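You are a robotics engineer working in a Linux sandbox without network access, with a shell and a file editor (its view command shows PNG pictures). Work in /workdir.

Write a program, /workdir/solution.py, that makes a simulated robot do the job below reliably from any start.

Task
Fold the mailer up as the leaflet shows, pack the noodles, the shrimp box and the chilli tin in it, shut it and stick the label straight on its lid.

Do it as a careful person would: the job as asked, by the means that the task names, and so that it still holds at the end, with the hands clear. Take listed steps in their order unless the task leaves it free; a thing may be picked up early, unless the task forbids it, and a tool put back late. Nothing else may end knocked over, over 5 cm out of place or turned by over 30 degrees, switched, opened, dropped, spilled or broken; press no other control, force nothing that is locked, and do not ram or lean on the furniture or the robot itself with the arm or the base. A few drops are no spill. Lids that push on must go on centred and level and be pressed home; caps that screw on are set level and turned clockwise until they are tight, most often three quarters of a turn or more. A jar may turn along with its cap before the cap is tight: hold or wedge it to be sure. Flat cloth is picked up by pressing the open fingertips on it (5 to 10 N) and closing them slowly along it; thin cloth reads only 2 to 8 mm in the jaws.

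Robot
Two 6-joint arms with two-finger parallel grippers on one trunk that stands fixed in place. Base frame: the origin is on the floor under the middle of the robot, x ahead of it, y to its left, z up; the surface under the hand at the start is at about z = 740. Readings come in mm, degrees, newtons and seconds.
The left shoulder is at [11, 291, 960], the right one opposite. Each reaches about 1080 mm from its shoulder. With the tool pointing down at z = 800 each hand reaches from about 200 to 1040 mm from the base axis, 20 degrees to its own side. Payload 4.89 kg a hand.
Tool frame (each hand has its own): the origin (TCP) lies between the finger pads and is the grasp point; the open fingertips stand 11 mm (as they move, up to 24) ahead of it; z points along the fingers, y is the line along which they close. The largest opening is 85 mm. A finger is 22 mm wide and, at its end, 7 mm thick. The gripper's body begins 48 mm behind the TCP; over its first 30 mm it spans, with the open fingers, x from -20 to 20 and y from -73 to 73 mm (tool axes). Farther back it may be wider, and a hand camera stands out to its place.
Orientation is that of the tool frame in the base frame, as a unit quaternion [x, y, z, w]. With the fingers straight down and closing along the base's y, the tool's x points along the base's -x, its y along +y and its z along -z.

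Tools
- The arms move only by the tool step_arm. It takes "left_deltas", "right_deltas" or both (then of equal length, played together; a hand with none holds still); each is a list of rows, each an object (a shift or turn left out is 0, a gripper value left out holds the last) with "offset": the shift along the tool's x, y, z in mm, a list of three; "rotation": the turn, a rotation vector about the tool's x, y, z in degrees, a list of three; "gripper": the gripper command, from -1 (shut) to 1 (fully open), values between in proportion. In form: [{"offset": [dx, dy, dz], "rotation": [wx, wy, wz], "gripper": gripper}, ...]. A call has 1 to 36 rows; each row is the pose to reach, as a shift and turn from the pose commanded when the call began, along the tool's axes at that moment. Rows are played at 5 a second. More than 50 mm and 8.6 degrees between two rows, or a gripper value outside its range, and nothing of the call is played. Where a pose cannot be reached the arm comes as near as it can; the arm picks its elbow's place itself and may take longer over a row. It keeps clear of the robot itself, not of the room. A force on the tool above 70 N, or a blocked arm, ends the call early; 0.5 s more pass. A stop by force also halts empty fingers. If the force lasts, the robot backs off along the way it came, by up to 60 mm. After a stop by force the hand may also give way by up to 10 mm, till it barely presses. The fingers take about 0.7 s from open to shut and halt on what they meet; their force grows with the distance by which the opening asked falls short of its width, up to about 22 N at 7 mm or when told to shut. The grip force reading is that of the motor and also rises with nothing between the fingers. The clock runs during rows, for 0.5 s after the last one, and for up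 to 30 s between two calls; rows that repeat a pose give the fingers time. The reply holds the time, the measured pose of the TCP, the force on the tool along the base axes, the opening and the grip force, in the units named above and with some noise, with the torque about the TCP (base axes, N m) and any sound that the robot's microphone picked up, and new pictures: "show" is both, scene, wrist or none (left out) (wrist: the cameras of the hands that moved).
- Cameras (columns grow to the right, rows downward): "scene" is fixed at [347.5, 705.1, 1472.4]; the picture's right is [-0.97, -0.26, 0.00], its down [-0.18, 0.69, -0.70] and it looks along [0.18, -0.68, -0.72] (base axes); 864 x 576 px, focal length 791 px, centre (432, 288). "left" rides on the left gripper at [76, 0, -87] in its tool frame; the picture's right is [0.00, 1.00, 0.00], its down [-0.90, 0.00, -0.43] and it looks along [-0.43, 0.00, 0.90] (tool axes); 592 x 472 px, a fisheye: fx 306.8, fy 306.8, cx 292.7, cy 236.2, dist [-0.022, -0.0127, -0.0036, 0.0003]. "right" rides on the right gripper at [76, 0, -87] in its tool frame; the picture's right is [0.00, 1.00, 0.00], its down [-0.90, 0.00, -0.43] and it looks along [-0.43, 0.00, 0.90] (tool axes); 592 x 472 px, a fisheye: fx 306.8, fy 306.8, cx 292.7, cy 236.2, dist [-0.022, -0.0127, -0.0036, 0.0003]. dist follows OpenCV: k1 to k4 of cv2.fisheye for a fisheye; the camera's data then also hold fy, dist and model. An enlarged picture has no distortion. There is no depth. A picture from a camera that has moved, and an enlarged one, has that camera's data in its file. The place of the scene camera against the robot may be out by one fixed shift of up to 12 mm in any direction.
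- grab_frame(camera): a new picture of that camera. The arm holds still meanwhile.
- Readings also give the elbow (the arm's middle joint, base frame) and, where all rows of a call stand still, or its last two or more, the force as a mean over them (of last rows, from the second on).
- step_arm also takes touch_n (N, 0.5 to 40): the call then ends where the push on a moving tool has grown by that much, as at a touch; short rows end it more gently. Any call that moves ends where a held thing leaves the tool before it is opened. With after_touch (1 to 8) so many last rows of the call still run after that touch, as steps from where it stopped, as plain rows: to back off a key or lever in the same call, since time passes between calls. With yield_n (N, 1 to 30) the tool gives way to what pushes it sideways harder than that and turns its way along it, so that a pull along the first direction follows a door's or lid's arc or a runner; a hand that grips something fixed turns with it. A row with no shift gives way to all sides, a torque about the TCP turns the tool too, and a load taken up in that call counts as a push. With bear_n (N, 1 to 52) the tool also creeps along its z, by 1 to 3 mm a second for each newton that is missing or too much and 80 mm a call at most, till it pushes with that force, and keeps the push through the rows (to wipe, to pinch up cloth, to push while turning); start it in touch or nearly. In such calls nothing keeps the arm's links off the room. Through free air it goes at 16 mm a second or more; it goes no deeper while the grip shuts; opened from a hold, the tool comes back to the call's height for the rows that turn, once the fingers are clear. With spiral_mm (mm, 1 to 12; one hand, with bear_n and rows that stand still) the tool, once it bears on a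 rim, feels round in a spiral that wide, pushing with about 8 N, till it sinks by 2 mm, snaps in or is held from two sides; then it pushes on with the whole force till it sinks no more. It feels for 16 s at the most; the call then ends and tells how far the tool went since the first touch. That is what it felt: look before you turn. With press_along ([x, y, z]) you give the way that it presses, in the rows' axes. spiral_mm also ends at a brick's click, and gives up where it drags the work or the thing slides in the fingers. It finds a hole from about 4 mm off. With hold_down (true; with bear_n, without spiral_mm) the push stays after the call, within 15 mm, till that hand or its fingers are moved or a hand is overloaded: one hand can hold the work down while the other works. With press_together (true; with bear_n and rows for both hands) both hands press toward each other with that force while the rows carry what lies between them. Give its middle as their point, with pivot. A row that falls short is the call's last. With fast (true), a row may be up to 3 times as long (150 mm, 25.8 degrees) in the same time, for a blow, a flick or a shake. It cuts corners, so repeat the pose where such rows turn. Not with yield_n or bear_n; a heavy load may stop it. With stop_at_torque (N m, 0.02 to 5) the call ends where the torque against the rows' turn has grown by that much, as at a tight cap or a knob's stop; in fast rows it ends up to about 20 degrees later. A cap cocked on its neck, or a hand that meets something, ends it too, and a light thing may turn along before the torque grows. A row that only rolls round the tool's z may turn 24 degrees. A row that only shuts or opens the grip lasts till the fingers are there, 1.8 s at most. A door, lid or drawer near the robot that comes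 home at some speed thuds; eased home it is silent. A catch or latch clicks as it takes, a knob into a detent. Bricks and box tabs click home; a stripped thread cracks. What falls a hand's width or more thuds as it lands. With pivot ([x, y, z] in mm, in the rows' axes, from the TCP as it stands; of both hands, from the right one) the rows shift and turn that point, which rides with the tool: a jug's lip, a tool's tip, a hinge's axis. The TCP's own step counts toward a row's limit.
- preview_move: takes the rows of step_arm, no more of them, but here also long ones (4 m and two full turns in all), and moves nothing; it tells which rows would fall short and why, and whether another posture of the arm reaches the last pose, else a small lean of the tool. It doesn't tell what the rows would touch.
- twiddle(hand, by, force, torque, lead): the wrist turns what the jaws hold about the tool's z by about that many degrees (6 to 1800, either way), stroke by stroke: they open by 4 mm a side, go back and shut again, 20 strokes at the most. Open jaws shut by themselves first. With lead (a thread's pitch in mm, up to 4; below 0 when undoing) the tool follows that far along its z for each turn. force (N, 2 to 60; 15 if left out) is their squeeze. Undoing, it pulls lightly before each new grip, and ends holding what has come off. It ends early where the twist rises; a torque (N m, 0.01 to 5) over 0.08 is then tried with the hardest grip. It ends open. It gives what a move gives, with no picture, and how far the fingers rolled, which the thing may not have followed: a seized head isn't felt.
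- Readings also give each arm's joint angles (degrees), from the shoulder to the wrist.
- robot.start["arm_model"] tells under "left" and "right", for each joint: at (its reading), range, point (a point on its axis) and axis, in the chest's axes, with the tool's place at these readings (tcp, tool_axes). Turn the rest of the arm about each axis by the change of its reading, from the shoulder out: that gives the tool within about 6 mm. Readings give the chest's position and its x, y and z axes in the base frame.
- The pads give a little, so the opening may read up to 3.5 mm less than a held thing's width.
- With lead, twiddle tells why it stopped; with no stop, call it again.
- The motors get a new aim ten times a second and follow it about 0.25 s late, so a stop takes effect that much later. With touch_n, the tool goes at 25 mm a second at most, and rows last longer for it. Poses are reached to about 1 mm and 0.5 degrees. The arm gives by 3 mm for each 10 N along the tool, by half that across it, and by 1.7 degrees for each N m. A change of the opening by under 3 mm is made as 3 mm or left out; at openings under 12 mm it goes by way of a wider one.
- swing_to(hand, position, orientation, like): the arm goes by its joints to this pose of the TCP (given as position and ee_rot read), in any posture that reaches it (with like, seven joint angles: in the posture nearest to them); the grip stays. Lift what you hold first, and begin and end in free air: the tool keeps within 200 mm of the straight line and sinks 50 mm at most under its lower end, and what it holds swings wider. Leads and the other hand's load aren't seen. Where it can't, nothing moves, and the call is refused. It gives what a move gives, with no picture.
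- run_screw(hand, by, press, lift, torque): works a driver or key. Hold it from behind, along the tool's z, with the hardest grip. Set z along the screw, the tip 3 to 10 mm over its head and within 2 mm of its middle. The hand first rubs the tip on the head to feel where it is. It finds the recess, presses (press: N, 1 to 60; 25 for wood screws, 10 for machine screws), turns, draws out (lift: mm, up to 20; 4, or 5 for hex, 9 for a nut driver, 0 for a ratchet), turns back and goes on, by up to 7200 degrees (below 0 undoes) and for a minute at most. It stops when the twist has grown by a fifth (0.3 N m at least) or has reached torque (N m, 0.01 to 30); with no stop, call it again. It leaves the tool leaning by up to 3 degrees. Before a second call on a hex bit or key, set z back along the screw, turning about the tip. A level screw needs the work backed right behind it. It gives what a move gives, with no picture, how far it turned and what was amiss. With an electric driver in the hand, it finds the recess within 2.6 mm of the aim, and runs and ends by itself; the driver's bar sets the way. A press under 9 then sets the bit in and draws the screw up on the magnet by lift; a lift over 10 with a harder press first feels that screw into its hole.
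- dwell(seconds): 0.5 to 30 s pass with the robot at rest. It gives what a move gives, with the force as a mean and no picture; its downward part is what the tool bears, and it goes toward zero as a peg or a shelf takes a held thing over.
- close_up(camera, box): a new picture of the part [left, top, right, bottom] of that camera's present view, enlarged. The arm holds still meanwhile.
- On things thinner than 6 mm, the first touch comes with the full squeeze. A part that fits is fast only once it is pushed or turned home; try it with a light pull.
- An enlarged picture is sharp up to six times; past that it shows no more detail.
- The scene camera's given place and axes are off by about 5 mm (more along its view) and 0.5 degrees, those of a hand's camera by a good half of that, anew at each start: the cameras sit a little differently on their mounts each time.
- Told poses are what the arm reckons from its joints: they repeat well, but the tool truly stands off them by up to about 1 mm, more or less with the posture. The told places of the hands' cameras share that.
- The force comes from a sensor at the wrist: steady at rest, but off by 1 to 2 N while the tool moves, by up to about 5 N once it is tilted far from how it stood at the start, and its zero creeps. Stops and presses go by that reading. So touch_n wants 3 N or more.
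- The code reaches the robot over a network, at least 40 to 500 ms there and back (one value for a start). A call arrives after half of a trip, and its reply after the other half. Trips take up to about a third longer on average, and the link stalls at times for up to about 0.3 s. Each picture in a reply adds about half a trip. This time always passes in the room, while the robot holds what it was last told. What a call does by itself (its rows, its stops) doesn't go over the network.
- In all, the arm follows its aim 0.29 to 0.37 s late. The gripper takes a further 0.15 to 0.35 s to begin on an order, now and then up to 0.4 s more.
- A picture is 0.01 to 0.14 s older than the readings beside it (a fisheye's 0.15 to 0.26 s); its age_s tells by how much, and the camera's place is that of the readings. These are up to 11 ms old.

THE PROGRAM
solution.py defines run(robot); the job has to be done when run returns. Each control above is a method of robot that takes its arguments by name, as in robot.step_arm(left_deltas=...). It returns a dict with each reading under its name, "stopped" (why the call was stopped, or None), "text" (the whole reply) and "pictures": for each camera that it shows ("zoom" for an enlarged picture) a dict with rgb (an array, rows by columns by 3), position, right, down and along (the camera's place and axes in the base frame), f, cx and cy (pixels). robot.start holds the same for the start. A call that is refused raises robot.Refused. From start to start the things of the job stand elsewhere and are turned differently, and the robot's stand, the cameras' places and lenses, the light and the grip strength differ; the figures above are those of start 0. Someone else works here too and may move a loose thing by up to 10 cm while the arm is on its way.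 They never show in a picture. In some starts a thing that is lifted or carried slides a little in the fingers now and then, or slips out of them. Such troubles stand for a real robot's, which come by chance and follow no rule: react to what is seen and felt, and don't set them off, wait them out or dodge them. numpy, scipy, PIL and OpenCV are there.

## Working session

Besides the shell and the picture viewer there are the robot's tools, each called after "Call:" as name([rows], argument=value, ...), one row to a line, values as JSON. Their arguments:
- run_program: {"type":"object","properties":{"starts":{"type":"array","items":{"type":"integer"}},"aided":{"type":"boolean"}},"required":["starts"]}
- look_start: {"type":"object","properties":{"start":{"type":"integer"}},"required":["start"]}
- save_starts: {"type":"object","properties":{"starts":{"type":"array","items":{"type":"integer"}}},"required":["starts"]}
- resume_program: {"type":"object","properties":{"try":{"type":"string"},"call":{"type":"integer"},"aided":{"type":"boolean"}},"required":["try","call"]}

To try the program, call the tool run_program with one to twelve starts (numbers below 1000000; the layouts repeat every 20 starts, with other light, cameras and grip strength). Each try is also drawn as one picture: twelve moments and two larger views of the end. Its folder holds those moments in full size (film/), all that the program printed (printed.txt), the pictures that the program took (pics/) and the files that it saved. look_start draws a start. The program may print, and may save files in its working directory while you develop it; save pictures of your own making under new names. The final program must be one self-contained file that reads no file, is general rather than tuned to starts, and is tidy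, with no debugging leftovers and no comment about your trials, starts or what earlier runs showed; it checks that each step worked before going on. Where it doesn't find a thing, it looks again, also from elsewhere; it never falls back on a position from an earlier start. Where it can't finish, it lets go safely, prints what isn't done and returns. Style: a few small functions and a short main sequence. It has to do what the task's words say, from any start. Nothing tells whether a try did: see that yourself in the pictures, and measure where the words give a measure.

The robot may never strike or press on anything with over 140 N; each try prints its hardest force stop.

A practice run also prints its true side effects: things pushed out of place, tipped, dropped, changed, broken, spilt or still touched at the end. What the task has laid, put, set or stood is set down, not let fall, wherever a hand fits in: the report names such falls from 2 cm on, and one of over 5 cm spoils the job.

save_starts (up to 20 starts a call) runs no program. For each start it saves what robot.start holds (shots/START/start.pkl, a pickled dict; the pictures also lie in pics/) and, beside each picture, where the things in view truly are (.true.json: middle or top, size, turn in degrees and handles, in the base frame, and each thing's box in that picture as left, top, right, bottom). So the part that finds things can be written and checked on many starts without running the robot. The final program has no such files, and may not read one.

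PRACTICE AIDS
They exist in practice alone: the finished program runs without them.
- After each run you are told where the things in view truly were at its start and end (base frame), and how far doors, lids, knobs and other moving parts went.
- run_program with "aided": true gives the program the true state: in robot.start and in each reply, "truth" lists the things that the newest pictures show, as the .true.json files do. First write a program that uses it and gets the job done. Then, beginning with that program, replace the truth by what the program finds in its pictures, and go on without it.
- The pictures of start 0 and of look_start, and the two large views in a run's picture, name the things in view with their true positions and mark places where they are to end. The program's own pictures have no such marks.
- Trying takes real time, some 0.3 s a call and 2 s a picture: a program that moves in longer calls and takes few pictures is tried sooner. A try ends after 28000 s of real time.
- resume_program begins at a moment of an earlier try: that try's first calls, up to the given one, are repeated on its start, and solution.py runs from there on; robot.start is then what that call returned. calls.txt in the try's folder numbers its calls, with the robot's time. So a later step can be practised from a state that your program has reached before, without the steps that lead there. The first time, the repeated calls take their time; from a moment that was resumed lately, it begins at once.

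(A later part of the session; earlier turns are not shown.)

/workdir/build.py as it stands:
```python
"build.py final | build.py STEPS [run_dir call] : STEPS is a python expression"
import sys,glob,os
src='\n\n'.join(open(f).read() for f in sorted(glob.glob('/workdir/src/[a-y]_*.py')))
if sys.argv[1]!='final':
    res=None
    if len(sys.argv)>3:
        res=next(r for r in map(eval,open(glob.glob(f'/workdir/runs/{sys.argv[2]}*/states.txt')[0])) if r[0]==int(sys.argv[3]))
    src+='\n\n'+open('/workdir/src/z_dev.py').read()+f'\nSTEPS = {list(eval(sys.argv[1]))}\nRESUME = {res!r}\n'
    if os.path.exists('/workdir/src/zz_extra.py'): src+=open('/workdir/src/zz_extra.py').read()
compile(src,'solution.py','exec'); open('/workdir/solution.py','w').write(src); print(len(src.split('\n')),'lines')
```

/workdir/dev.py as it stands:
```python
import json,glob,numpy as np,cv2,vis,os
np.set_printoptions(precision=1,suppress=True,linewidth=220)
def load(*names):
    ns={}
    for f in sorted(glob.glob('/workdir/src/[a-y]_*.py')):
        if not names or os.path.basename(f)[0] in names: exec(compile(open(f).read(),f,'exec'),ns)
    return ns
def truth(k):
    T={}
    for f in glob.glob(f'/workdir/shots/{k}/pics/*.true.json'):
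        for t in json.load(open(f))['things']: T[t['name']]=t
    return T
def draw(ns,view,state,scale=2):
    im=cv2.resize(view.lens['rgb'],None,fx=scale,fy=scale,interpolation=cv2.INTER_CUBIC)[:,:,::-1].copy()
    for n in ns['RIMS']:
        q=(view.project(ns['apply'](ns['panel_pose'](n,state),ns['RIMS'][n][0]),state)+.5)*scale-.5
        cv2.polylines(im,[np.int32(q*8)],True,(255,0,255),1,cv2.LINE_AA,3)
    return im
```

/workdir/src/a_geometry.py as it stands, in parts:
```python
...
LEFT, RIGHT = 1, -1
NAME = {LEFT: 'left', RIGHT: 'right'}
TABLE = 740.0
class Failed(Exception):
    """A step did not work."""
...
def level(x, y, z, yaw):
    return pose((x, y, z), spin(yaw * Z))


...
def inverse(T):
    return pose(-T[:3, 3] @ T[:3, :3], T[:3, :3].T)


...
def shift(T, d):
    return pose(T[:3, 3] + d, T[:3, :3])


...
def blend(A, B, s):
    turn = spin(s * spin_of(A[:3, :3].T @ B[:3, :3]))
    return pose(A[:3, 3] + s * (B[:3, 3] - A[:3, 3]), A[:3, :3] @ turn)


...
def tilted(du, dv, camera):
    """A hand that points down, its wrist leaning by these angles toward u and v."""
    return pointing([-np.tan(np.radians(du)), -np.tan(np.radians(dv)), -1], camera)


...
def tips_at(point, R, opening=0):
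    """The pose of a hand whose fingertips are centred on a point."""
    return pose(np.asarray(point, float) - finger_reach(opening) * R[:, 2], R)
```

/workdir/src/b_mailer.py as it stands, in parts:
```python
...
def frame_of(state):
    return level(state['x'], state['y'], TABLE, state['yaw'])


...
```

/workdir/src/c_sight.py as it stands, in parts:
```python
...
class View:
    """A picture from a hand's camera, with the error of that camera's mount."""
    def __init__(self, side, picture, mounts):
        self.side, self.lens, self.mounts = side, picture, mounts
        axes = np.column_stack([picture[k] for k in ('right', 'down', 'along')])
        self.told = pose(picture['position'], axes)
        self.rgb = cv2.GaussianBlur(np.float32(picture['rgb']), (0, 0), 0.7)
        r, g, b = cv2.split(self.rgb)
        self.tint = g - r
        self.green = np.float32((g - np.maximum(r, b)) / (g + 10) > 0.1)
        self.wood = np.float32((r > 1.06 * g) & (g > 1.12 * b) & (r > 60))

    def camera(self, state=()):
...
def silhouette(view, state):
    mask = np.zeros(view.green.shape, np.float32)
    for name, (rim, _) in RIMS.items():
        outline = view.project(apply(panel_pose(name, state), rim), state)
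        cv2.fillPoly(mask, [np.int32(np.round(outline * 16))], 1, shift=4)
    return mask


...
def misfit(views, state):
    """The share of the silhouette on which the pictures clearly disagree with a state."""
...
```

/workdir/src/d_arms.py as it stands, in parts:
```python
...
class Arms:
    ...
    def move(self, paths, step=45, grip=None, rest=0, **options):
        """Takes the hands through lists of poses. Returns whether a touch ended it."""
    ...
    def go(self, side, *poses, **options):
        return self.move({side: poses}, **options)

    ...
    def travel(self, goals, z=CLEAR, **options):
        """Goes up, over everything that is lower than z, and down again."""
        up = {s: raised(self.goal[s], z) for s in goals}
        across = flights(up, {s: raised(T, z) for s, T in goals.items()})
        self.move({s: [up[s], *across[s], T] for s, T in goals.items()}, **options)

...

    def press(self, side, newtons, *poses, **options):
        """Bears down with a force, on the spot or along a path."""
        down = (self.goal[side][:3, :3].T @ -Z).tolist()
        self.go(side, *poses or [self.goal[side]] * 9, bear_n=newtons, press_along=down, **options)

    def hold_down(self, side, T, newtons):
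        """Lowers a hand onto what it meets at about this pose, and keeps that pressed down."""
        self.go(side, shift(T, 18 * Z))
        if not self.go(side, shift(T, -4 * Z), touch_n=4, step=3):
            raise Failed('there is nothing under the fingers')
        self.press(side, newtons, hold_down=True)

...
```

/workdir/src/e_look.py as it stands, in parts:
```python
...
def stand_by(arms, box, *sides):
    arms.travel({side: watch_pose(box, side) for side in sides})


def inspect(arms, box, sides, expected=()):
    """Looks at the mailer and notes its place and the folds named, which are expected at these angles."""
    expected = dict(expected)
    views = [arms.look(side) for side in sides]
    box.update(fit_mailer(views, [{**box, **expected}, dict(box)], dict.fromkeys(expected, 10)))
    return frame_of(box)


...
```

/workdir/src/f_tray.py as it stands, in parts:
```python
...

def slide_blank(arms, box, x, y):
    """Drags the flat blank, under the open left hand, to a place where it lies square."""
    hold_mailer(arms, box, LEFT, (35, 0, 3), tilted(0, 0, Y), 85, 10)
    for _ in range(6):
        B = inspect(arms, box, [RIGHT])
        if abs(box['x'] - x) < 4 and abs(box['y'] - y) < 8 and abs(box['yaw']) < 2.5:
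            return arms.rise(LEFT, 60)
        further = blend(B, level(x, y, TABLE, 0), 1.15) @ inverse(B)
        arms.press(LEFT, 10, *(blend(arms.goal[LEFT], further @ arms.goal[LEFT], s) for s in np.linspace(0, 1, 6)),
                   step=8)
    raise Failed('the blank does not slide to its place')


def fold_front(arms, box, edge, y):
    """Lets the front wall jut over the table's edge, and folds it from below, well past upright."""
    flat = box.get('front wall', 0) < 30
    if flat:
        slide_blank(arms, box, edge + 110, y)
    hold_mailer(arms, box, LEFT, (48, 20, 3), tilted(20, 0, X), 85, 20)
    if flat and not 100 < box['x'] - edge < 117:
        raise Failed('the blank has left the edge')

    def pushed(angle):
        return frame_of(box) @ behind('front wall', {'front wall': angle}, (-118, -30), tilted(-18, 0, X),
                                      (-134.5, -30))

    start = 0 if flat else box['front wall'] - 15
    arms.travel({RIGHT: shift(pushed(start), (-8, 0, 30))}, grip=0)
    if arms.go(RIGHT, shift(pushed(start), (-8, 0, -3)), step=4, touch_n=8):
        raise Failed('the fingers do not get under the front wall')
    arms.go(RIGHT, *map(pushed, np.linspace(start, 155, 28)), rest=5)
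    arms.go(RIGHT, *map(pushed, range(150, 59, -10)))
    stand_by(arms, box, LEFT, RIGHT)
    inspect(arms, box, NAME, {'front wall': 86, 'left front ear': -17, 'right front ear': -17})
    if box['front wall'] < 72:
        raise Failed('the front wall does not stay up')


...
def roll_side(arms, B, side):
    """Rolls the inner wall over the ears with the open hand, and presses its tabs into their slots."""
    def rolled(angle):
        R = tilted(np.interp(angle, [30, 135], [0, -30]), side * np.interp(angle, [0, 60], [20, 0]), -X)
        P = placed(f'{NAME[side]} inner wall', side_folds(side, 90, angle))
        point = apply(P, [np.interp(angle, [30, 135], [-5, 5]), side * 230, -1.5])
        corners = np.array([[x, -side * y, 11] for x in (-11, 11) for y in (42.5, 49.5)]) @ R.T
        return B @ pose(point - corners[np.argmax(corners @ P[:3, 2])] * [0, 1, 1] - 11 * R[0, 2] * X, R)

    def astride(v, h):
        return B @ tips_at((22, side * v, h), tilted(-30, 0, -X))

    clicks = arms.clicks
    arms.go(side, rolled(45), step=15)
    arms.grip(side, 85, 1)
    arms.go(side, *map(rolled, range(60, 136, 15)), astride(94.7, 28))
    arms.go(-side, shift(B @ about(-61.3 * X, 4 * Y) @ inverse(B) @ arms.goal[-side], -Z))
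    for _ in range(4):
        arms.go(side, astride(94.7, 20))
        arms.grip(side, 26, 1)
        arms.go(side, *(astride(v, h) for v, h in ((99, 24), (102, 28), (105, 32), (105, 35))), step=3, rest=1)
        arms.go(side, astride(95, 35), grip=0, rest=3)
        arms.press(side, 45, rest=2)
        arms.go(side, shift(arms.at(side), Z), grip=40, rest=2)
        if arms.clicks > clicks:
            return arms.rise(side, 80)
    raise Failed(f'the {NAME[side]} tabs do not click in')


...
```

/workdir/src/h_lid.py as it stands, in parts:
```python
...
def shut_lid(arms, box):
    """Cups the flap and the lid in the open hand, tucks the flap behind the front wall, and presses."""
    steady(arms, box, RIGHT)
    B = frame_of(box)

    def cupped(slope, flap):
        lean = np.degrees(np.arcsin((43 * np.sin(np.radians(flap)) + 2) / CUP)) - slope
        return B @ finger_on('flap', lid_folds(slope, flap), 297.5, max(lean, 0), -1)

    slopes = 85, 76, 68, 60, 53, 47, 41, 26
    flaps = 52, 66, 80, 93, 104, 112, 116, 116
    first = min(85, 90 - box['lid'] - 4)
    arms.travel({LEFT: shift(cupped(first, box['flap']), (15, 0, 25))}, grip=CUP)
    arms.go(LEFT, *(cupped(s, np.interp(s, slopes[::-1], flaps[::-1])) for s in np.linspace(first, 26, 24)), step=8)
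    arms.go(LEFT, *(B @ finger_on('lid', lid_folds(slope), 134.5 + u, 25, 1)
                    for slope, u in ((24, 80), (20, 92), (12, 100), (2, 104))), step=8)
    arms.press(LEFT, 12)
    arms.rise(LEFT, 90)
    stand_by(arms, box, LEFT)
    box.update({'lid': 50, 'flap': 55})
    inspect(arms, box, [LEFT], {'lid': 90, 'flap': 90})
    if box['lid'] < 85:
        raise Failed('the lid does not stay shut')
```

Call:
run_program(starts=[3,8], aided=true)

```text
start 3: the program ran to its end; ended at 117 s after 73 calls; force stops 0; side effects: none; picture: runs/049_start3/film.png
truly, at the start (base frame, mm): mailer middle [552.0, -32.0, 741.0], turned -62.0 degrees; noodles middle [677.0, -379.0, 758.0], turned -87.0 degrees; mailer inside top [556.0, -30.0, 743.0], turned -62.0 degrees; shrimp box middle [588.0, -375.0, 758.0], turned -92.0 degrees; chilli tin middle [501.0, -381.0, 758.0], turned -89.0 degrees; label middle [631.0, 338.0, 815.0], turned -124.0 degrees; goods board middle [589.0, -380.0, 745.0], turned -89.0 degrees; mailer left lid wing middle [669.0, 162.0, 741.0], turned to 0.0 degrees (shut 90.0, open 0.0); mailer left back ear middle [579.0, 122.0, 741.0], turned to 0.0 degrees (shut 90.0, open 0.0); mailer lid middle [723.0, 61.0, 741.0], turned to -0.0 degrees (shut 90.0, open 0.0); mailer back wall middle [638.0, 15.0, 741.0], turned to -0.0 degrees (shut 90.0, open 0.0); label feeder middle [662.0, 317.0, 777.0], turned -124.0 degrees; mailer right inner wall middle [654.0, -220.0, 741.0], turned to 0.0 degrees (shut 90.0, open 0.0); mailer left outer wall middle [488.0, 87.0, 741.0], turned to 0.0 degrees (shut 90.0, open 0.0); mailer left wall top middle [469.0, 122.0, 741.0], turned to 0.0 degrees (shut 90.0,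 open 0.0); mailer tuck flap middle [805.0, 105.0, 741.0], turned to -0.0 degrees (shut 90.0, open 0.0)
truly, at the end (base frame, mm): mailer middle [494.0, -19.0, 741.0], turned -77.0 degrees; noodles middle [677.0, -379.0, 758.0], turned -87.0 degrees; mailer inside top [498.0, -18.0, 743.0], turned -77.0 degrees; shrimp box middle [588.0, -375.0, 758.0], turned -92.0 degrees; chilli tin middle [501.0, -381.0, 758.0], turned -89.0 degrees; label middle [631.0, 338.0, 815.0], turned -124.0 degrees; mailer back wall middle [590.0, 3.0, 741.0], turned to -0.0 degrees (shut 90.0, open 0.0); mailer left back ear middle [560.0, 122.0, 742.0], turned to 0.0 degrees (shut 90.0, open 0.0); mailer left outer wall middle [463.0, 112.0, 742.0], turned to 0.0 degrees (shut 90.0, open 0.0); mailer lid middle [684.0, 25.0, 742.0], turned to 0.0 degrees (shut 90.0, open 0.0); mailer left wall top middle [454.0, 151.0, 742.0], turned to 0.0 degrees (shut 90.0, open 0.0); mailer left lid wing middle [658.0, 136.0, 742.0], turned to 0.0 degrees (shut 90.0, open 0.0); mailer right back ear middle [616.0, -117.0, 742.0], turned to 0.0 degrees (shut 90.0, open 0.0); mailer front wall middle [399.0, -42.0, 742.0], turned to 0.0 degrees (shut 90.0, open 0.0); mailer right wall top middle [534.0, -190.0, 742.0], turned to 0.0 degrees (shut 90.0, open 0.0); mailer right outer wall middle [525.0, -151.0, 742.0], turned to 0.0 degrees (shut 90.0, open 0.0)
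truly, parts that move: mailer left lid wing turns from 90 (shut) to 0 (open) degrees: 0 at the start, 0 to 0 on the way, 0 at the end; mailer left back ear turns from 90 (shut) to 0 (open) degrees: 0 at the start, 0 to 0 on the way, 0 at the end; mailer lid turns from 90 (shut) to 0 (open) degrees: -0 at the start, -0 to -0 on the way, 0 at the end; mailer back wall turns from 90 (shut) to 0 (open) degrees: -0 at the start, -0 to -0 on the way, -0 at the end; mailer right inner wall turns from 90 (shut) to 0 (open) degrees: 0 at the start, 0 to 0 on the way, -0 at the end; mailer left outer wall turns from 90 (shut) to 0 (open) degrees: 0 at the start, 0 to 0 on the way, 0 at the end; mailer left wall top turns from 90 (shut) to 0 (open) degrees: 0 at the start, 0 to 0 on the way, 0 at the end; mailer tuck flap turns from 90 (shut) to 0 (open) degrees: -0 at the start, -0 to -0 on the way, -0 at the end
== survey () call 0 t 0.0
  spot 6 label [631.3 340.  815.  -33.4  76.2] [0.3 2.  0.6]
  spot 6 noodles [ 680.  -382.   750.     2.     0.8] [ 3. -3. -1.]
  spot 6 shrimp box [ 590.  -376.   750.    -2.     0.9] [ 2. -1.  0.]
  spot 6 chilli tin [ 500.  -382.   750.     0.     0.9] [-1. -1. -1.]
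  plan [ 381.  -294.   237.3] mounts [[3.2, 2.9, -3.4, -0.3, 0.0, 0.2], [-1.5, 1.7, 7.9, 0.2, 0.0, 0.2]]
== fold_front [381  -4] call 7 t 14.2
  see 9 [551.  -30.9  28.5] err [-1.   1.1  0.5] mf 0.001 0.2s
  see 13 [551.1 -31.1  28.5] err [-0.9  0.9  0.5] mf 0.021 0.2s
  see 15 [503.4 -26.1  16.4] err [-0.6 -0.1  0.4] mf 0.019 0.3s
  see 17 [498.2 -22.4  15.3] err [-0.8  0.6  0.3] mf 0.016 0.2s
  see 19 [497.6 -21.7  15.2] err [-1.4  0.3  0.2] mf 0.009 0.2s
  see 21 [496.8 -20.7  14.9] err [-1.2  0.3 -0.1] mf 0.003 0.2s
  see 23 [497.1 -19.   14.5] err [-0.9  1.   0.5] mf 0.001 0.2s
Trouble: the blank does not slide to its place.
  see 30 [497.5 -18.3  14.3] err [-0.5  0.7  0.3] mf 0.000 0.4s
  see 32 [497.1 -18.5  14.4] err [-0.9  0.5  0.4] mf 0.001 0.2s
  see 36 [497.3 -18.6  14.4] err [-0.7  0.4  0.4] mf 0.018 0.2s
  see 38 [497.2 -18.6  14.3] err [-0.8  0.4  0.3] mf 0.015 0.2s
  see 40 [495.4 -19.1  13.9] err [-0.6  0.9 -0.1] mf 0.011 0.3s
  see 42 [495.  -19.2  13.8] err [-1.   0.8 -0.2] mf 0.005 0.2s
  see 44 [494.3 -18.9  13.5] err [-0.7  1.1 -0.5] mf 0.002 0.3s
  see 46 [494.  -18.8  13.4] err [-1.   1.2  0.4] mf 0.001 0.2s
Trouble: the blank does not slide to its place.
  see 53 [493.5 -18.7  13.3] err [-0.5  0.3  0.3] mf 0.000 0.5s
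  see 55 [493.2 -18.9  13.3] err [-0.8  0.1  0.3] mf 0.001 0.2s
  see 59 [493.3 -19.   13.3] err [-0.7  0.   0.3] mf 0.019 0.2s
  see 61 [493.2 -18.9  13.3] err [-0.8  0.1  0.3] mf 0.015 0.2s
  see 63 [493.2 -19.   13.3] err [-0.8  0.   0.3] mf 0.012 0.2s
  see 65 [493.3 -18.9  13.3] err [-0.7  0.1  0.3] mf 0.007 0.2s
  see 67 [493.3 -19.   13.3] err [-0.7  0.   0.3] mf 0.002 0.2s
  see 69 [493.1 -18.9  13.2] err [-0.9  0.1  0.2] mf 0.003 0.2s
Trouble: the blank does not slide to its place.
GAVE UP the blank does not slide to its place
Traceback (most recent call last):
  File "solution.py", line 679, in fold_front
    slide_blank(arms, box, edge + 110, y)
    ~~~~~~~~~~~^^^^^^^^^^^^^^^^^^^^^^^^^^
  File "solution.py", line 672, in slide_blank
    raise Failed('the blank does not slide to its place')
<run_path>.Failed: the blank does not slide to its place
end call 73 t 116.5

start 8: the program ran to its end; ended at 103 s after 73 calls; force stops 0; side effects: none; picture: runs/049_start8/film.png
truly, at the start (base frame, mm): mailer middle [440.0, 51.0, 741.0], turned -116.0 degrees; noodles middle [556.0, -299.0, 758.0], turned -93.0 degrees; mailer inside top [444.0, 49.0, 743.0], turned -116.0 degrees; shrimp box middle [469.0, -287.0, 758.0], turned -98.0 degrees; chilli tin middle [381.0, -285.0, 758.0], turned -95.0 degrees; label middle [532.0, 468.0, 815.0], turned -91.0 degrees; mailer left back ear middle [581.0, 119.0, 741.0], turned to 0.0 degrees (shut 90.0, open 0.0); mailer left outer wall middle [500.0, 172.0, 741.0], turned to 0.0 degrees (shut 90.0, open 0.0); mailer left wall top middle [517.0, 208.0, 741.0], turned to 0.0 degrees (shut 90.0, open 0.0); mailer left inner wall middle [534.0, 243.0, 741.0], turned to 0.0 degrees (shut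 90.0, open 0.0); mailer back wall middle [529.0, 8.0, 741.0], turned to -0.0 degrees (shut 90.0, open 0.0); mailer left lid wing middle [665.0, 68.0, 741.0], turned to 0.0 degrees (shut 90.0, open 0.0); mailer left front ear middle [407.0, 204.0, 741.0], turned to -0.0 degrees (shut 90.0, open 0.0); mailer lid middle [615.0, -35.0, 741.0], turned to -0.0 degrees (shut 90.0, open 0.0); goods board middle [468.0, -292.0, 745.0], turned -95.0 degrees; mailer front wall middle [353.0, 94.0, 741.0], turned to 0.0 degrees (shut 90.0, open 0.0)
truly, at the end (base frame, mm): mailer middle [390.0, 92.0, 742.0], turned -100.0 degrees; noodles middle [556.0, -299.0, 758.0], turned -93.0 degrees; mailer inside top [394.0, 91.0, 743.0], turned -100.0 degrees; shrimp box middle [469.0, -287.0, 758.0], turned -98.0 degrees; chilli tin middle [381.0, -285.0, 758.0], turned -95.0 degrees; label middle [532.0, 468.0, 815.0], turned -91.0 degrees; mailer back wall middle [487.0, 75.0, 742.0], turned to -0.0 degrees (shut 90.0, open 0.0); mailer left back ear middle [507.0, 196.0, 742.0], turned to 0.0 degrees (shut 90.0, open 0.0); mailer left outer wall middle [414.0, 225.0, 742.0], turned to 0.0 degrees (shut 90.0, open 0.0); mailer right back ear middle [464.0, -46.0, 742.0], turned to 0.0 degrees (shut 90.0, open 0.0); mailer front wall middle [294.0, 109.0, 742.0], turned to 0.0 degrees (shut 90.0, open 0.0); mailer right outer wall middle [367.0, -41.0, 742.0], turned to -0.0 degrees (shut 90.0, open 0.0); mailer lid middle [582.0, 58.0, 742.0], turned to 0.0 degrees (shut 90.0, open 0.0); mailer left wall top middle [421.0, 264.0, 742.0], turned to -0.0 degrees (shut 90.0, open 0.0); mailer right wall top middle [359.0, -80.0, 742.0], turned to 0.0 degrees (shut 90.0, open 0.0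); mailer left front ear middle [317.0, 230.0, 742.0], turned to 0.0 degrees (shut 90.0, open 0.0)
truly, parts that move: mailer left back ear turns from 90 (shut) to 0 (open) degrees: 0 at the start, 0 to 0 on the way, 0 at the end; mailer left outer wall turns from 90 (shut) to 0 (open) degrees: 0 at the start, 0 to 0 on the way, 0 at the end; mailer left wall top turns from 90 (shut) to 0 (open) degrees: 0 at the start, 0 to 0 on the way, -0 at the end; mailer left inner wall turns from 90 (shut) to 0 (open) degrees: 0 at the start, 0 to 0 on the way, 0 at the end; mailer back wall turns from 90 (shut) to 0 (open) degrees: -0 at the start, -0 to -0 on the way, -0 at the end; mailer left lid wing turns from 90 (shut) to 0 (open) degrees: 0 at the start, 0 to 0 on the way, 0 at the end; mailer left front ear turns from 90 (shut) to 0 (open) degrees: -0 at the start, -0 to -0 on the way, 0 at the end; mailer lid turns from 90 (shut) to 0 (open) degrees: -0 at the start, -0 to -0 on the way, 0 at the end
.020 0.2s
  see 15 [409.4  88.4 -15.6] err [ 1.4  0.4 -0.6] mf 0.021 0.3s
  see 17 [395.4  92.7 -11.6] err [ 1.4  0.7 -0.6] mf 0.025 0.3s
  see 19 [392.6  93.1 -10.9] err [0.6 0.1 0.1] mf 0.023 0.2s
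    misfit 0.038 {'x': 391, 'y': 93, 'yaw': -11}
    misfit 0.038 {'x': 391, 'y': 93, 'yaw': -11}
    misfit 0.037 {'x': 392, 'y': 93, 'yaw': -11}
    misfit 0.037 {'x': 392, 'y': 93, 'yaw': -11}
    misfit 0.038 {'x': 391, 'y': 93, 'yaw': -11}
    misfit 0.038 {'x': 391, 'y': 93, 'yaw': -11}
    misfit 0.038 {'x': 391, 'y': 93, 'yaw': -11}
    misfit 0.038 {'x': 391, 'y': 93, 'yaw': -11}
Trouble: the mailer is not seen in the shape that it should have.
    stop 23 stopped in row 2 (left hand): the held thing left the tool; the commanded pose is now the measured o
  see 28 [390.5  92.9 -10.7] err [ 0.5 -0.1  0.3] mf 0.000 0.4s
  see 30 [390.9  93.3 -10.7] err [0.9 0.3 0.3] mf 0.008 0.2s
  see 34 [390.8  93.3 -10.7] err [0.8 0.3 0.3] mf 0.016 0.2s
  see 36 [390.9  93.1 -10.7] err [0.9 0.1 0.3] mf 0.024 0.2s
  see 38 [390.9  93.2 -10.7] err [ 0.9  0.2 -0.7] mf 0.019 0.2s
  see 40 [390.9  93.2 -10.7] err [ 0.9  0.2 -0.7] mf 0.020 0.2s
  see 42 [390.8  93.2 -10.6] err [ 0.8  0.2 -0.6] mf 0.021 0.2s
  see 44 [390.9  93.1 -10.6] err [ 0.9  0.1 -0.6] mf 0.015 0.2s
Trouble: the blank does not slide to its place.
    stop 47 stopped in row 2 (left hand): the held thing left the tool; the commanded pose is now the measured o
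  see 52 [390.5  92.6 -10.5] err [ 0.5 -0.4 -0.5] mf 0.000 0.4s
  see 54 [390.8  92.7 -10.6] err [ 0.8 -0.3 -0.6] mf 0.008 0.2s
  see 58 [390.7  92.9 -10.5] err [ 0.7 -0.1 -0.5] mf 0.023 0.2s
  see 60 [390.7  92.7 -10.5] err [ 0.7  0.7 -0.5] mf 0.021 0.2s
  see 62 [390.7  92.7 -10.5] err [ 0.7  0.7 -0.5] mf 0.017 0.2s
  see 64 [391.   92.5 -10.4] err [ 1.   0.5 -0.4] mf 0.020 0.2s
  see 66 [391.   92.4 -10.4] err [ 1.   0.4 -0.4] mf 0.019 0.2s
  see 68 [391.   92.4 -10.4] err [ 0.   0.4 -0.4] mf 0.014 0.2s
Trouble: the blank does not slide to its place.
    stop 71 stopped in row 2 (left hand): the held thing left the tool; the commanded pose is now the measured o
GAVE UP the blank does not slide to its place
Traceback (most recent call last):
  File "solution.py", line 679, in fold_front
    slide_blank(arms, box, edge + 110, y)
    ~~~~~~~~~~~^^^^^^^^^^^^^^^^^^^^^^^^^^
  File "solution.py", line 672, in slide_blank
    raise Failed('the blank does not slide to its place')
<run_path>.Failed: the blank does not slide to its place
end call 73 t 102.6
```

```bash
cd /workdir && ls runs/049_start8/pics | head -40 | tr '\n' ' '; cat > tmp/mf.py <<'EOF'
"mf.py run pic state-expr : overlay of the misfit"
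import sys; sys.path.insert(0,'/workdir')
from dev import *
ns=load(); globals().update(ns)
def getstate(run,call=None):
    rs=[eval(l) for l in open(glob.glob(f'/workdir/runs/{run}*/states.txt')[0])]
    return [r for r in rs if call is None or r[0]<=call][-1][2]
def view(run,n,mounts):
    f=glob.glob(f'/workdir/runs/{run}*/pics/{n:03d}_*.png')[0]
    return View(1 if 'left' in f else -1,vis.load(f),mounts)
def overlay(v,st):
    im=draw(ns,v,st,1); c=silhouette(v,st); near=np.ones((5,5))
    im[cv2.erode(c,near)*v.wood>0]=(0,0,255); im[(1-cv2.dilate(c,near))*v.green>0]=(255,0,0); return im
if __name__=='__main__':
    run=sys.argv[1]; ims=[]
    for n in eval(sys.argv[2]):
        S=getstate(run,eval(sys.argv[4]) if len(sys.argv)>4 else None); v=view(run,n,S['mounts']); st={**S['box'],**eval(sys.argv[3])}
        ims+=[v.lens['rgb'][:,:,::-1],overlay(v,st)]; print(misfit([v],st))
    cv2.imwrite('/workdir/tmp/o.png',np.vstack([np.hstack(ims[i:i+2]) for i in range(0,len(ims),2)]))
EOF
sed -n 15,24p runs/049_start8/calls.txt | cut -c1-200
```

```text
000_left.json 000_left.png 000_right.json 000_right.png 000_scene.json 000_scene.png 002_left.json 002_left.png 003_right.json 003_right.png 006_left.json 006_left.png 007_right.json 007_right.png 011_right.json 011_right.png 016_right.json 016_right.png 019_right.json 019_right.png 021_right.json 021_right.png 023_right.json 023_right.png 026_right.json 026_right.png 033_left.json 033_left.png 034_right.json 034_right.png 037_right.json 037_right.png 042_right.json 042_right.png 044_right.json 044_right.png 046_right.json 046_right.png 049_right.json 049_right.png 15 25.0 s grab_frame
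16 27.2 s step_arm
17 27.3 s grab_frame
18 29.5 s step_arm
19 29.6 s grab_frame
20 31.9 s step_arm
21 31.9 s grab_frame
22 35.2 s step_arm
23 36.3 s step_arm
24 37.2 s step_arm
```

```bash
cd /workdir && python tmp/mf.py 049_start8 '[26,42]' 'dict(x=391,y=93,yaw=-10.7)'
```

```text
0.03785533
0.016380882
```

View /workdir/tmp/o.png

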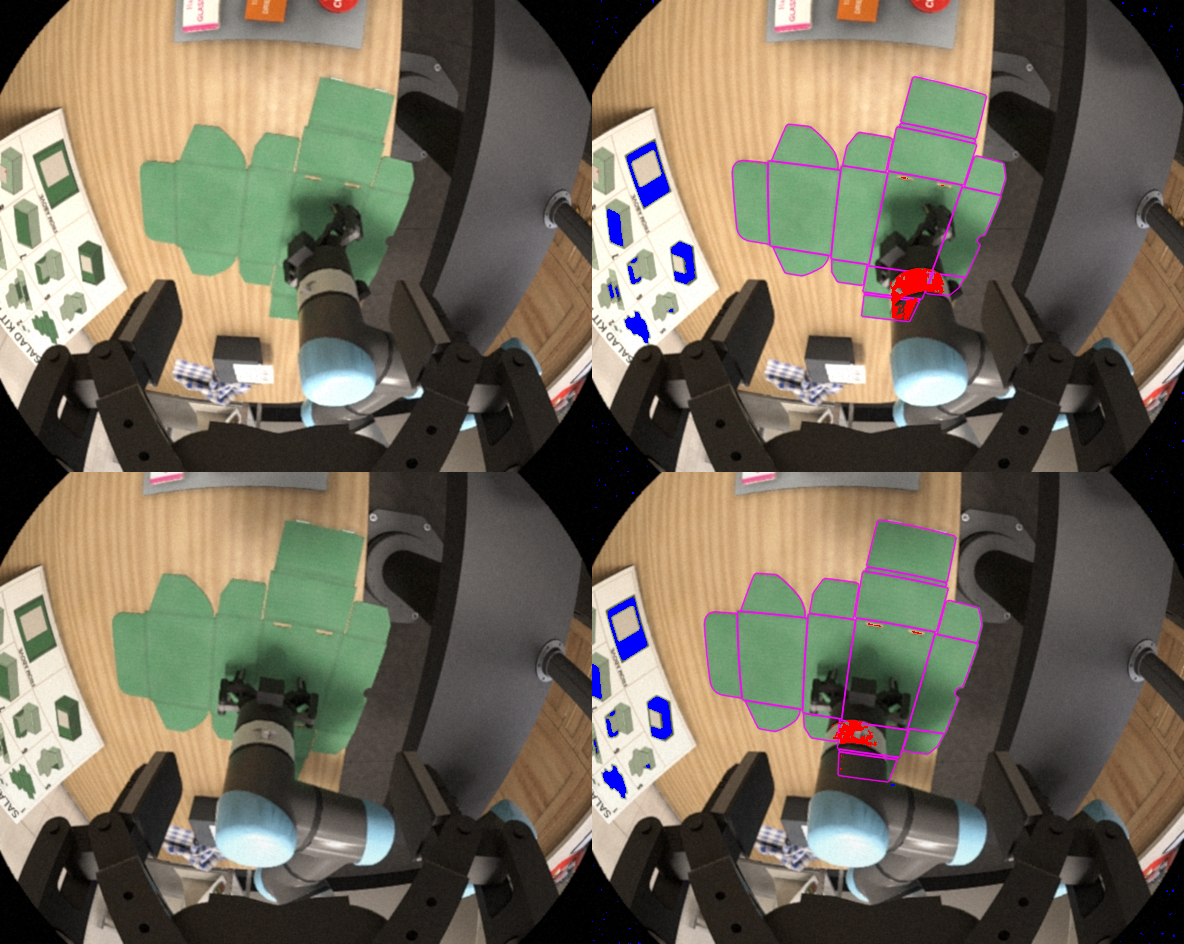

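```bash
cd /workdir && python - <<'EOF'
def sub(f,a,b):
    s=open(f).read(); assert a in s,(f,a); open(f,'w').write(s.replace(a,b))
sub('src/c_sight.py',"""        self.wood = np.float32((r > 1.06 * g) & (g > 1.12 * b) & (r > 60))
""","""        warm, vivid = (r > 1.06 * g) & (g > 1.12 * b) & (r > 60), (r - b) / (r + 1)
        self.wood = np.float32(warm & (vivid > 0.65 * np.median(np.append(vivid[warm], 0))))
""")
s=open('src/f_tray.py').read()
a=s.index('def slide_blank'); b=s.index('def fold_front')
s=s[:a]+'''def slide_blank(arms, box, x, y):
    """Drags the flat blank, under both hands, to a place where it lies square."""
    tips = {side: tips_at((0, side * 135, 3), tilted(0, side * 10, side * Y)) for side in NAME}
    arms.travel({side: frame_of(box) @ shift(T, 130 * Z) for side, T in tips.items()}, grip=0)
    B, goal = inspect(arms, box, NAME), level(x, y, TABLE, 0)
    for side, T in tips.items():
        arms.hold_down(side, B @ T, 10)
    for _ in range(6):
        way = [blend(B, goal, share) @ inverse(B) for share in np.linspace(0, 1, 5)]
        arms.press({side: [T @ arms.goal[side] for T in way] for side in NAME}, 10, step=8)
        B = inspect(arms, box, NAME)
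        if abs(box['x'] - x) < 4 and abs(box['y'] - y) < 8 and abs(box['yaw']) < 2.5:
            return stand_by(arms, box, LEFT, RIGHT)
    raise Failed('the blank does not slide to its place')


'''+s[b:]
s=s.replace("arms.press(side, 45, rest=2)","arms.bear(side, 45, 10)")
open('src/f_tray.py','w').write(s)
sub('src/d_arms.py','''    def press(self, side, newtons, *poses, **options):
        """Bears down with a force, on the spot or along a path."""
        down = (self.goal[side][:3, :3].T @ -Z).tolist()
        self.go(side, *poses or [self.goal[side]] * 9, bear_n=newtons, press_along=down, **options)
''','''    def press(self, paths, newtons, **options):
        """Bears down with a force while the hands follow their paths."""
        down = self.goal[min(paths)][:3, :3].T @ -Z
        self.move(paths, bear_n=newtons, press_along=down.tolist(), **options)

    def bear(self, side, newtons, rest=8, **options):
        self.press({side: [self.goal[side]]}, newtons, rest=rest, **options)
''')
sub('src/d_arms.py',"self.press(side, newtons, hold_down=True)","self.bear(side, newtons, hold_down=True)")
sub('src/h_lid.py',"arms.press(LEFT, 12)","arms.bear(LEFT, 12)")
EOF
python tmp/mf.py 049_start8 '[26,42]' 'dict(x=391,y=93,yaw=-10.7)'; python build.py 'range(2)'
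```

```text
0.009719905
0.0012885215
1242 lines
```

Call:
run_program(starts=[3,8], aided=true)

```text
start 3: the program ran to its end; ended at 168 s after 70 calls; force stops 0; side effects: none; picture: runs/050_start3/film.png
truly, at the start (base frame, mm): mailer middle [552.0, -32.0, 741.0], turned -62.0 degrees; noodles middle [677.0, -379.0, 758.0], turned -87.0 degrees; mailer inside top [556.0, -30.0, 743.0], turned -62.0 degrees; shrimp box middle [588.0, -375.0, 758.0], turned -92.0 degrees; chilli tin middle [501.0, -381.0, 758.0], turned -89.0 degrees; label middle [631.0, 338.0, 815.0], turned -124.0 degrees; goods board middle [589.0, -380.0, 745.0], turned -89.0 degrees; mailer left lid wing middle [669.0, 162.0, 741.0], turned to 0.0 degrees (shut 90.0, open 0.0); mailer left back ear middle [579.0, 122.0, 741.0], turned to 0.0 degrees (shut 90.0, open 0.0); mailer lid middle [723.0, 61.0, 741.0], turned to -0.0 degrees (shut 90.0, open 0.0); mailer back wall middle [638.0, 15.0, 741.0], turned to -0.0 degrees (shut 90.0, open 0.0); label feeder middle [662.0, 317.0, 777.0], turned -124.0 degrees; mailer right inner wall middle [654.0, -220.0, 741.0], turned to 0.0 degrees (shut 90.0, open 0.0); mailer left outer wall middle [488.0, 87.0, 741.0], turned to 0.0 degrees (shut 90.0, open 0.0); mailer left wall top middle [469.0, 122.0, 741.0], turned to 0.0 degrees (shut 90.0, open 0.0); mailer tuck flap middle [805.0, 105.0, 741.0], turned to -0.0 degrees (shut 90.0, open 0.0)
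truly, at the end (base frame, mm): mailer middle [488.0, -4.0, 741.0], turned -89.0 degrees; noodles middle [677.0, -379.0, 758.0], turned -87.0 degrees; mailer inside top [492.0, -4.0, 743.0], turned -89.0 degrees; shrimp box middle [588.0, -375.0, 758.0], turned -92.0 degrees; chilli tin middle [501.0, -381.0, 758.0], turned -89.0 degrees; label middle [631.0, 338.0, 815.0], turned -124.0 degrees; mailer tuck flap middle [590.0, -2.0, 964.0], turned to 0.5 degrees (shut 90.0, open 0.0); mailer left lid wing middle [571.0, 112.0, 872.0], turned to 0.1 degrees (shut 90.0, open 0.0); mailer right lid wing middle [576.0, -116.0, 872.0], turned to 0.0 degrees (shut 90.0, open 0.0); mailer lid middle [574.0, -2.0, 872.0], turned to 1.0 degrees (shut 90.0, open 0.0); mailer left back ear middle [558.0, 120.0, 775.0], turned to -10.2 degrees (shut 90.0, open 0.0); mailer right back ear middle [563.0, -125.0, 775.0], turned to -10.2 degrees (shut 90.0, open 0.0); mailer right front ear middle [412.0, -127.0, 773.0], turned to -12.3 degrees (shut 90.0, open 0.0); mailer left front ear middle [407.0, 117.0, 773.0], turned to -12.4 degrees (shut 90.0, open 0.0); mailer right wall top middle [491.0, -179.0, 742.0], turned to -0.2 degrees (shut 90.0, open 0.0); mailer right outer wall middle [490.0, -139.0, 742.0], turned to 0.0 degrees (shut 90.0, open 0.0)
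truly, parts that move: mailer left lid wing turns from 90 (shut) to 0 (open) degrees: 0 at the start, 0 to 0.1 on the way, 0.1 at the end; mailer left back ear turns from 90 (shut) to 0 (open) degrees: 0 at the start, -25.2 to 0.1 on the way, -10.2 at the end; mailer lid turns from 90 (shut) to 0 (open) degrees: -0 at the start, -0.2 to 1.4 on the way, 1 at the end; mailer back wall turns from 90 (shut) to 0 (open) degrees: -0 at the start, -0 to 148.3 on the way, 78.9 at the end; mailer right inner wall turns from 90 (shut) to 0 (open) degrees: 0 at the start, -0.5 to 0.2 on the way, 0.2 at the end; mailer left outer wall turns from 90 (shut) to 0 (open) degrees: 0 at the start, 0 to 0.4 on the way, 0.3 at the end; mailer left wall top turns from 90 (shut) to 0 (open) degrees: 0 at the start, 0 to 0.1 on the way, 0.1 at the end; mailer tuck flap turns from 90 (shut) to 0 (open) degrees: -0 at the start, -0 to 0.5 on the way, 0.5 at the end
== survey () call 0 t 0.0
  spot 6 label [631.4 340.  815.  -33.5  76.6] [0.4 2.  0.5]
  spot 6 noodles [ 680.  -382.   750.     2.     0.8] [ 3. -3. -1.]
  spot 6 shrimp box [ 590.  -376.   750.    -2.     0.8] [ 2. -1.  0.]
  spot 6 chilli tin [ 500.  -382.   750.     0.     0.9] [-1. -1. -1.]
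  plan [ 381.  -294.   237.3] mounts [[3.3, 3.0, -3.4, -0.3, -0.0, 0.2], [-1.3, 1.9, 7.8, 0.3, -0.0, 0.2]]
== fold_front [381  -4] call 7 t 14.0
  see 10 [551.3 -31.2  28.3] err [-0.7  0.8  0.3] mf 0.008 0.4s
  see 19 [507.3  -9.2   6.8] err [ 0.3  0.8 -0.2] mf 0.006 0.7s
  see 22 [496.  -5.   2.] err [ 0.  0. -0.] mf 0.006 0.5s
  see 25 [492.6  -3.7   0.7] err [-0.4  0.3 -0.3] mf 0.006 0.5s
  see 28 [491.4  -3.1   0.9] err [-0.6  0.9 -0.1] mf 0.010 0.2s
  see 38 [494.   -2.9   1.3] err [-1.   1.1  0.3] mf 0.005 1.1s FW=79/78.7 LFE=-13/-12.4 RFE=-13/-12.4
== fold_back () call 38 t 83.3
  see 40 [493.8  -3.3   1.3] err [-1.2  0.7  0.3] mf 0.010 0.2s
  see 55 [488.7  -3.2   0.8] err [-2.3  0.8 -0.2] mf 0.004 1.1s tip=14/? BW=14/? FW=71/71.6
  see 57 [488.9  -3.2   0.8] err [-2.1  0.8 -0.2] mf 0.008 0.3s
  see 61 [489.3  -3.3   0.8] err [ 0.3  0.7 -0.2] mf 0.006 0.3s BW=13/13.2
  see 70 [486.9  -3.2   1.1] err [-1.1  0.8  0.1] mf 0.004 2.0s BW=79/? FW=72/? LBE=-11/-10.2 RBE=-12/-10.2
end call 70 t 166.8

start 8: the program ran to its end; ended at 154 s after 70 calls; force stops 0; side effects: none; picture: runs/050_start8/film.png
truly, at the start (base frame, mm): mailer middle [440.0, 51.0, 741.0], turned -116.0 degrees; noodles middle [556.0, -299.0, 758.0], turned -93.0 degrees; mailer inside top [444.0, 49.0, 743.0], turned -116.0 degrees; shrimp box middle [469.0, -287.0, 758.0], turned -98.0 degrees; chilli tin middle [381.0, -285.0, 758.0], turned -95.0 degrees; label middle [532.0, 468.0, 815.0], turned -91.0 degrees; mailer left back ear middle [581.0, 119.0, 741.0], turned to 0.0 degrees (shut 90.0, open 0.0); mailer left outer wall middle [500.0, 172.0, 741.0], turned to 0.0 degrees (shut 90.0, open 0.0); mailer left wall top middle [517.0, 208.0, 741.0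], turned to 0.0 degrees (shut 90.0, open 0.0); mailer left inner wall middle [534.0, 243.0, 741.0], turned to 0.0 degrees (shut 90.0, open 0.0); mailer back wall middle [529.0, 8.0, 741.0], turned to -0.0 degrees (shut 90.0, open 0.0); mailer left lid wing middle [665.0, 68.0, 741.0], turned to 0.0 degrees (shut 90.0, open 0.0); mailer left front ear middle [407.0, 204.0, 741.0], turned to -0.0 degrees (shut 90.0, open 0.0); mailer lid middle [615.0, -35.0, 741.0], turned to -0.0 degrees (shut 90.0, open 0.0); goods board middle [468.0, -292.0, 745.0], turned -95.0 degrees; mailer front wall middle [353.0, 94.0, 741.0], turned to 0.0 degrees (shut 90.0, open 0.0)
truly, at the end (base frame, mm): mailer middle [393.0, 84.0, 741.0], turned -89.0 degrees; noodles middle [556.0, -299.0, 758.0], turned -93.0 degrees; mailer inside top [397.0, 84.0, 743.0], turned -89.0 degrees; shrimp box middle [469.0, -287.0, 758.0], turned -98.0 degrees; chilli tin middle [381.0, -285.0, 758.0], turned -95.0 degrees; label middle [532.0, 468.0, 815.0], turned -91.0 degrees; mailer tuck flap middle [498.0, 86.0, 963.0], turned to 0.8 degrees (shut 90.0, open 0.0); mailer left lid wing middle [479.0, 200.0, 872.0], turned to 0.1 degrees (shut 90.0, open 0.0); mailer right lid wing middle [483.0, -29.0, 872.0], turned to 0.0 degrees (shut 90.0, open 0.0); mailer lid middle [481.0, 85.0, 872.0], turned to 1.0 degrees (shut 90.0, open 0.0); mailer right back ear middle [469.0, -37.0, 775.0], turned to -10.0 degrees (shut 90.0, open 0.0); mailer left back ear middle [465.0, 207.0, 775.0], turned to -10.0 degrees (shut 90.0, open 0.0); mailer right front ear middle [318.0, -40.0, 773.0], turned to -11.0 degrees (shut 90.0, open 0.0); mailer left front ear middle [313.0, 204.0, 773.0], turned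 to -11.0 degrees (shut 90.0, open 0.0); mailer right wall top middle [397.0, -91.0, 742.0], turned to -0.1 degrees (shut 90.0, open 0.0); mailer right outer wall middle [396.0, -51.0, 742.0], turned to 0.0 degrees (shut 90.0, open 0.0)
truly, parts that move: mailer left back ear turns from 90 (shut) to 0 (open) degrees: 0 at the start, -25.1 to 0.1 on the way, -10 at the end; mailer left outer wall turns from 90 (shut) to 0 (open) degrees: 0 at the start, 0 to 0.5 on the way, 0.5 at the end; mailer left wall top turns from 90 (shut) to 0 (open) degrees: 0 at the start, 0 to 0.1 on the way, 0.1 at the end; mailer left inner wall turns from 90 (shut) to 0 (open) degrees: 0 at the start, 0 to 0 on the way, -0 at the end; mailer back wall turns from 90 (shut) to 0 (open) degrees: -0 at the start, -0 to 148.3 on the way, 78.2 at the end; mailer left lid wing turns from 90 (shut) to 0 (open) degrees: 0 at the start, 0 to 0.2 on the way, 0.1 at the end; mailer left front ear turns from 90 (shut) to 0 (open) degrees: -0 at the start, -29.4 to -0 on the way, -11 at the end; mailer lid turns from 90 (shut) to 0 (open) degrees: -0 at the start, -0.1 to 1 on the way, 1 at the end
== survey () call 0 t 0.0
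  spot 6 label [533.4 469.2 815.   -0.9 106.1] [1.4 1.2 0.1]
  spot 6 noodles [ 560.  -304.   750.    -2.     0.8] [ 4. -5.  1.]
  spot 6 shrimp box [ 470.  -289.   750.    -6.     0.9] [ 1. -2.  2.]
  spot 6 chilli tin [ 380. -286.  750.    0.    1.] [-1. -1.  5.]
  plan [ 284.  -204.   408.8] mounts [[1.4, -2.9, 3.9, -0.2, -0.0, 0.2], [2.9, 2.3, 4.2, -0.3, -0.1, 0.2]]
== fold_front [284  86] call 7 t 12.2
  see 10 [441.4  50.4 -26.3] err [ 1.4 -0.6 -0.3] mf 0.001 0.5s
  see 19 [407.7  84.   -6. ] err [ 0.7  1.  -0. ] mf 0.006 0.7s
  see 22 [398.5  86.3  -1.7] err [1.5 0.3 0.3] mf 0.005 0.7s
  see 25 [395.6  85.4  -0.5] err [ 1.6 -0.6 -0.5] mf 0.006 0.6s
  see 28 [395.   86.3  -0.5] err [ 1.   0.3 -0.5] mf 0.006 0.2s
  see 38 [399.7  83.9   1.5] err [ 0.7 -0.1 -0.5] mf 0.003 1.2s FW=79/78.1 LFE=-11/-11.0 RFE=-11/-11.0
== fold_back () call 38 t 75.8
  see 40 [400.3  84.4   1.5] err [ 1.3  0.4 -0.5] mf 0.008 0.3s
  see 55 [394.1  84.    1. ] err [-2.9  0.  -0. ] mf 0.002 1.1s tip=15/? BW=15/? FW=71/71.6
  see 57 [394.9  83.4   0.8] err [-2.1 -0.6 -0.2] mf 0.000 0.3s
  see 61 [394.7  83.5   0.8] err [ 0.7 -0.5 -0.2] mf 0.000 0.3s BW=14/14.1
  see 70 [394.6  83.7   1. ] err [ 1.6 -0.3 -0. ] mf 0.000 1.2s BW=79/? FW=71/? LBE=-11/-10.0 RBE=-11/-10.0
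end call 70 t 153.8
```

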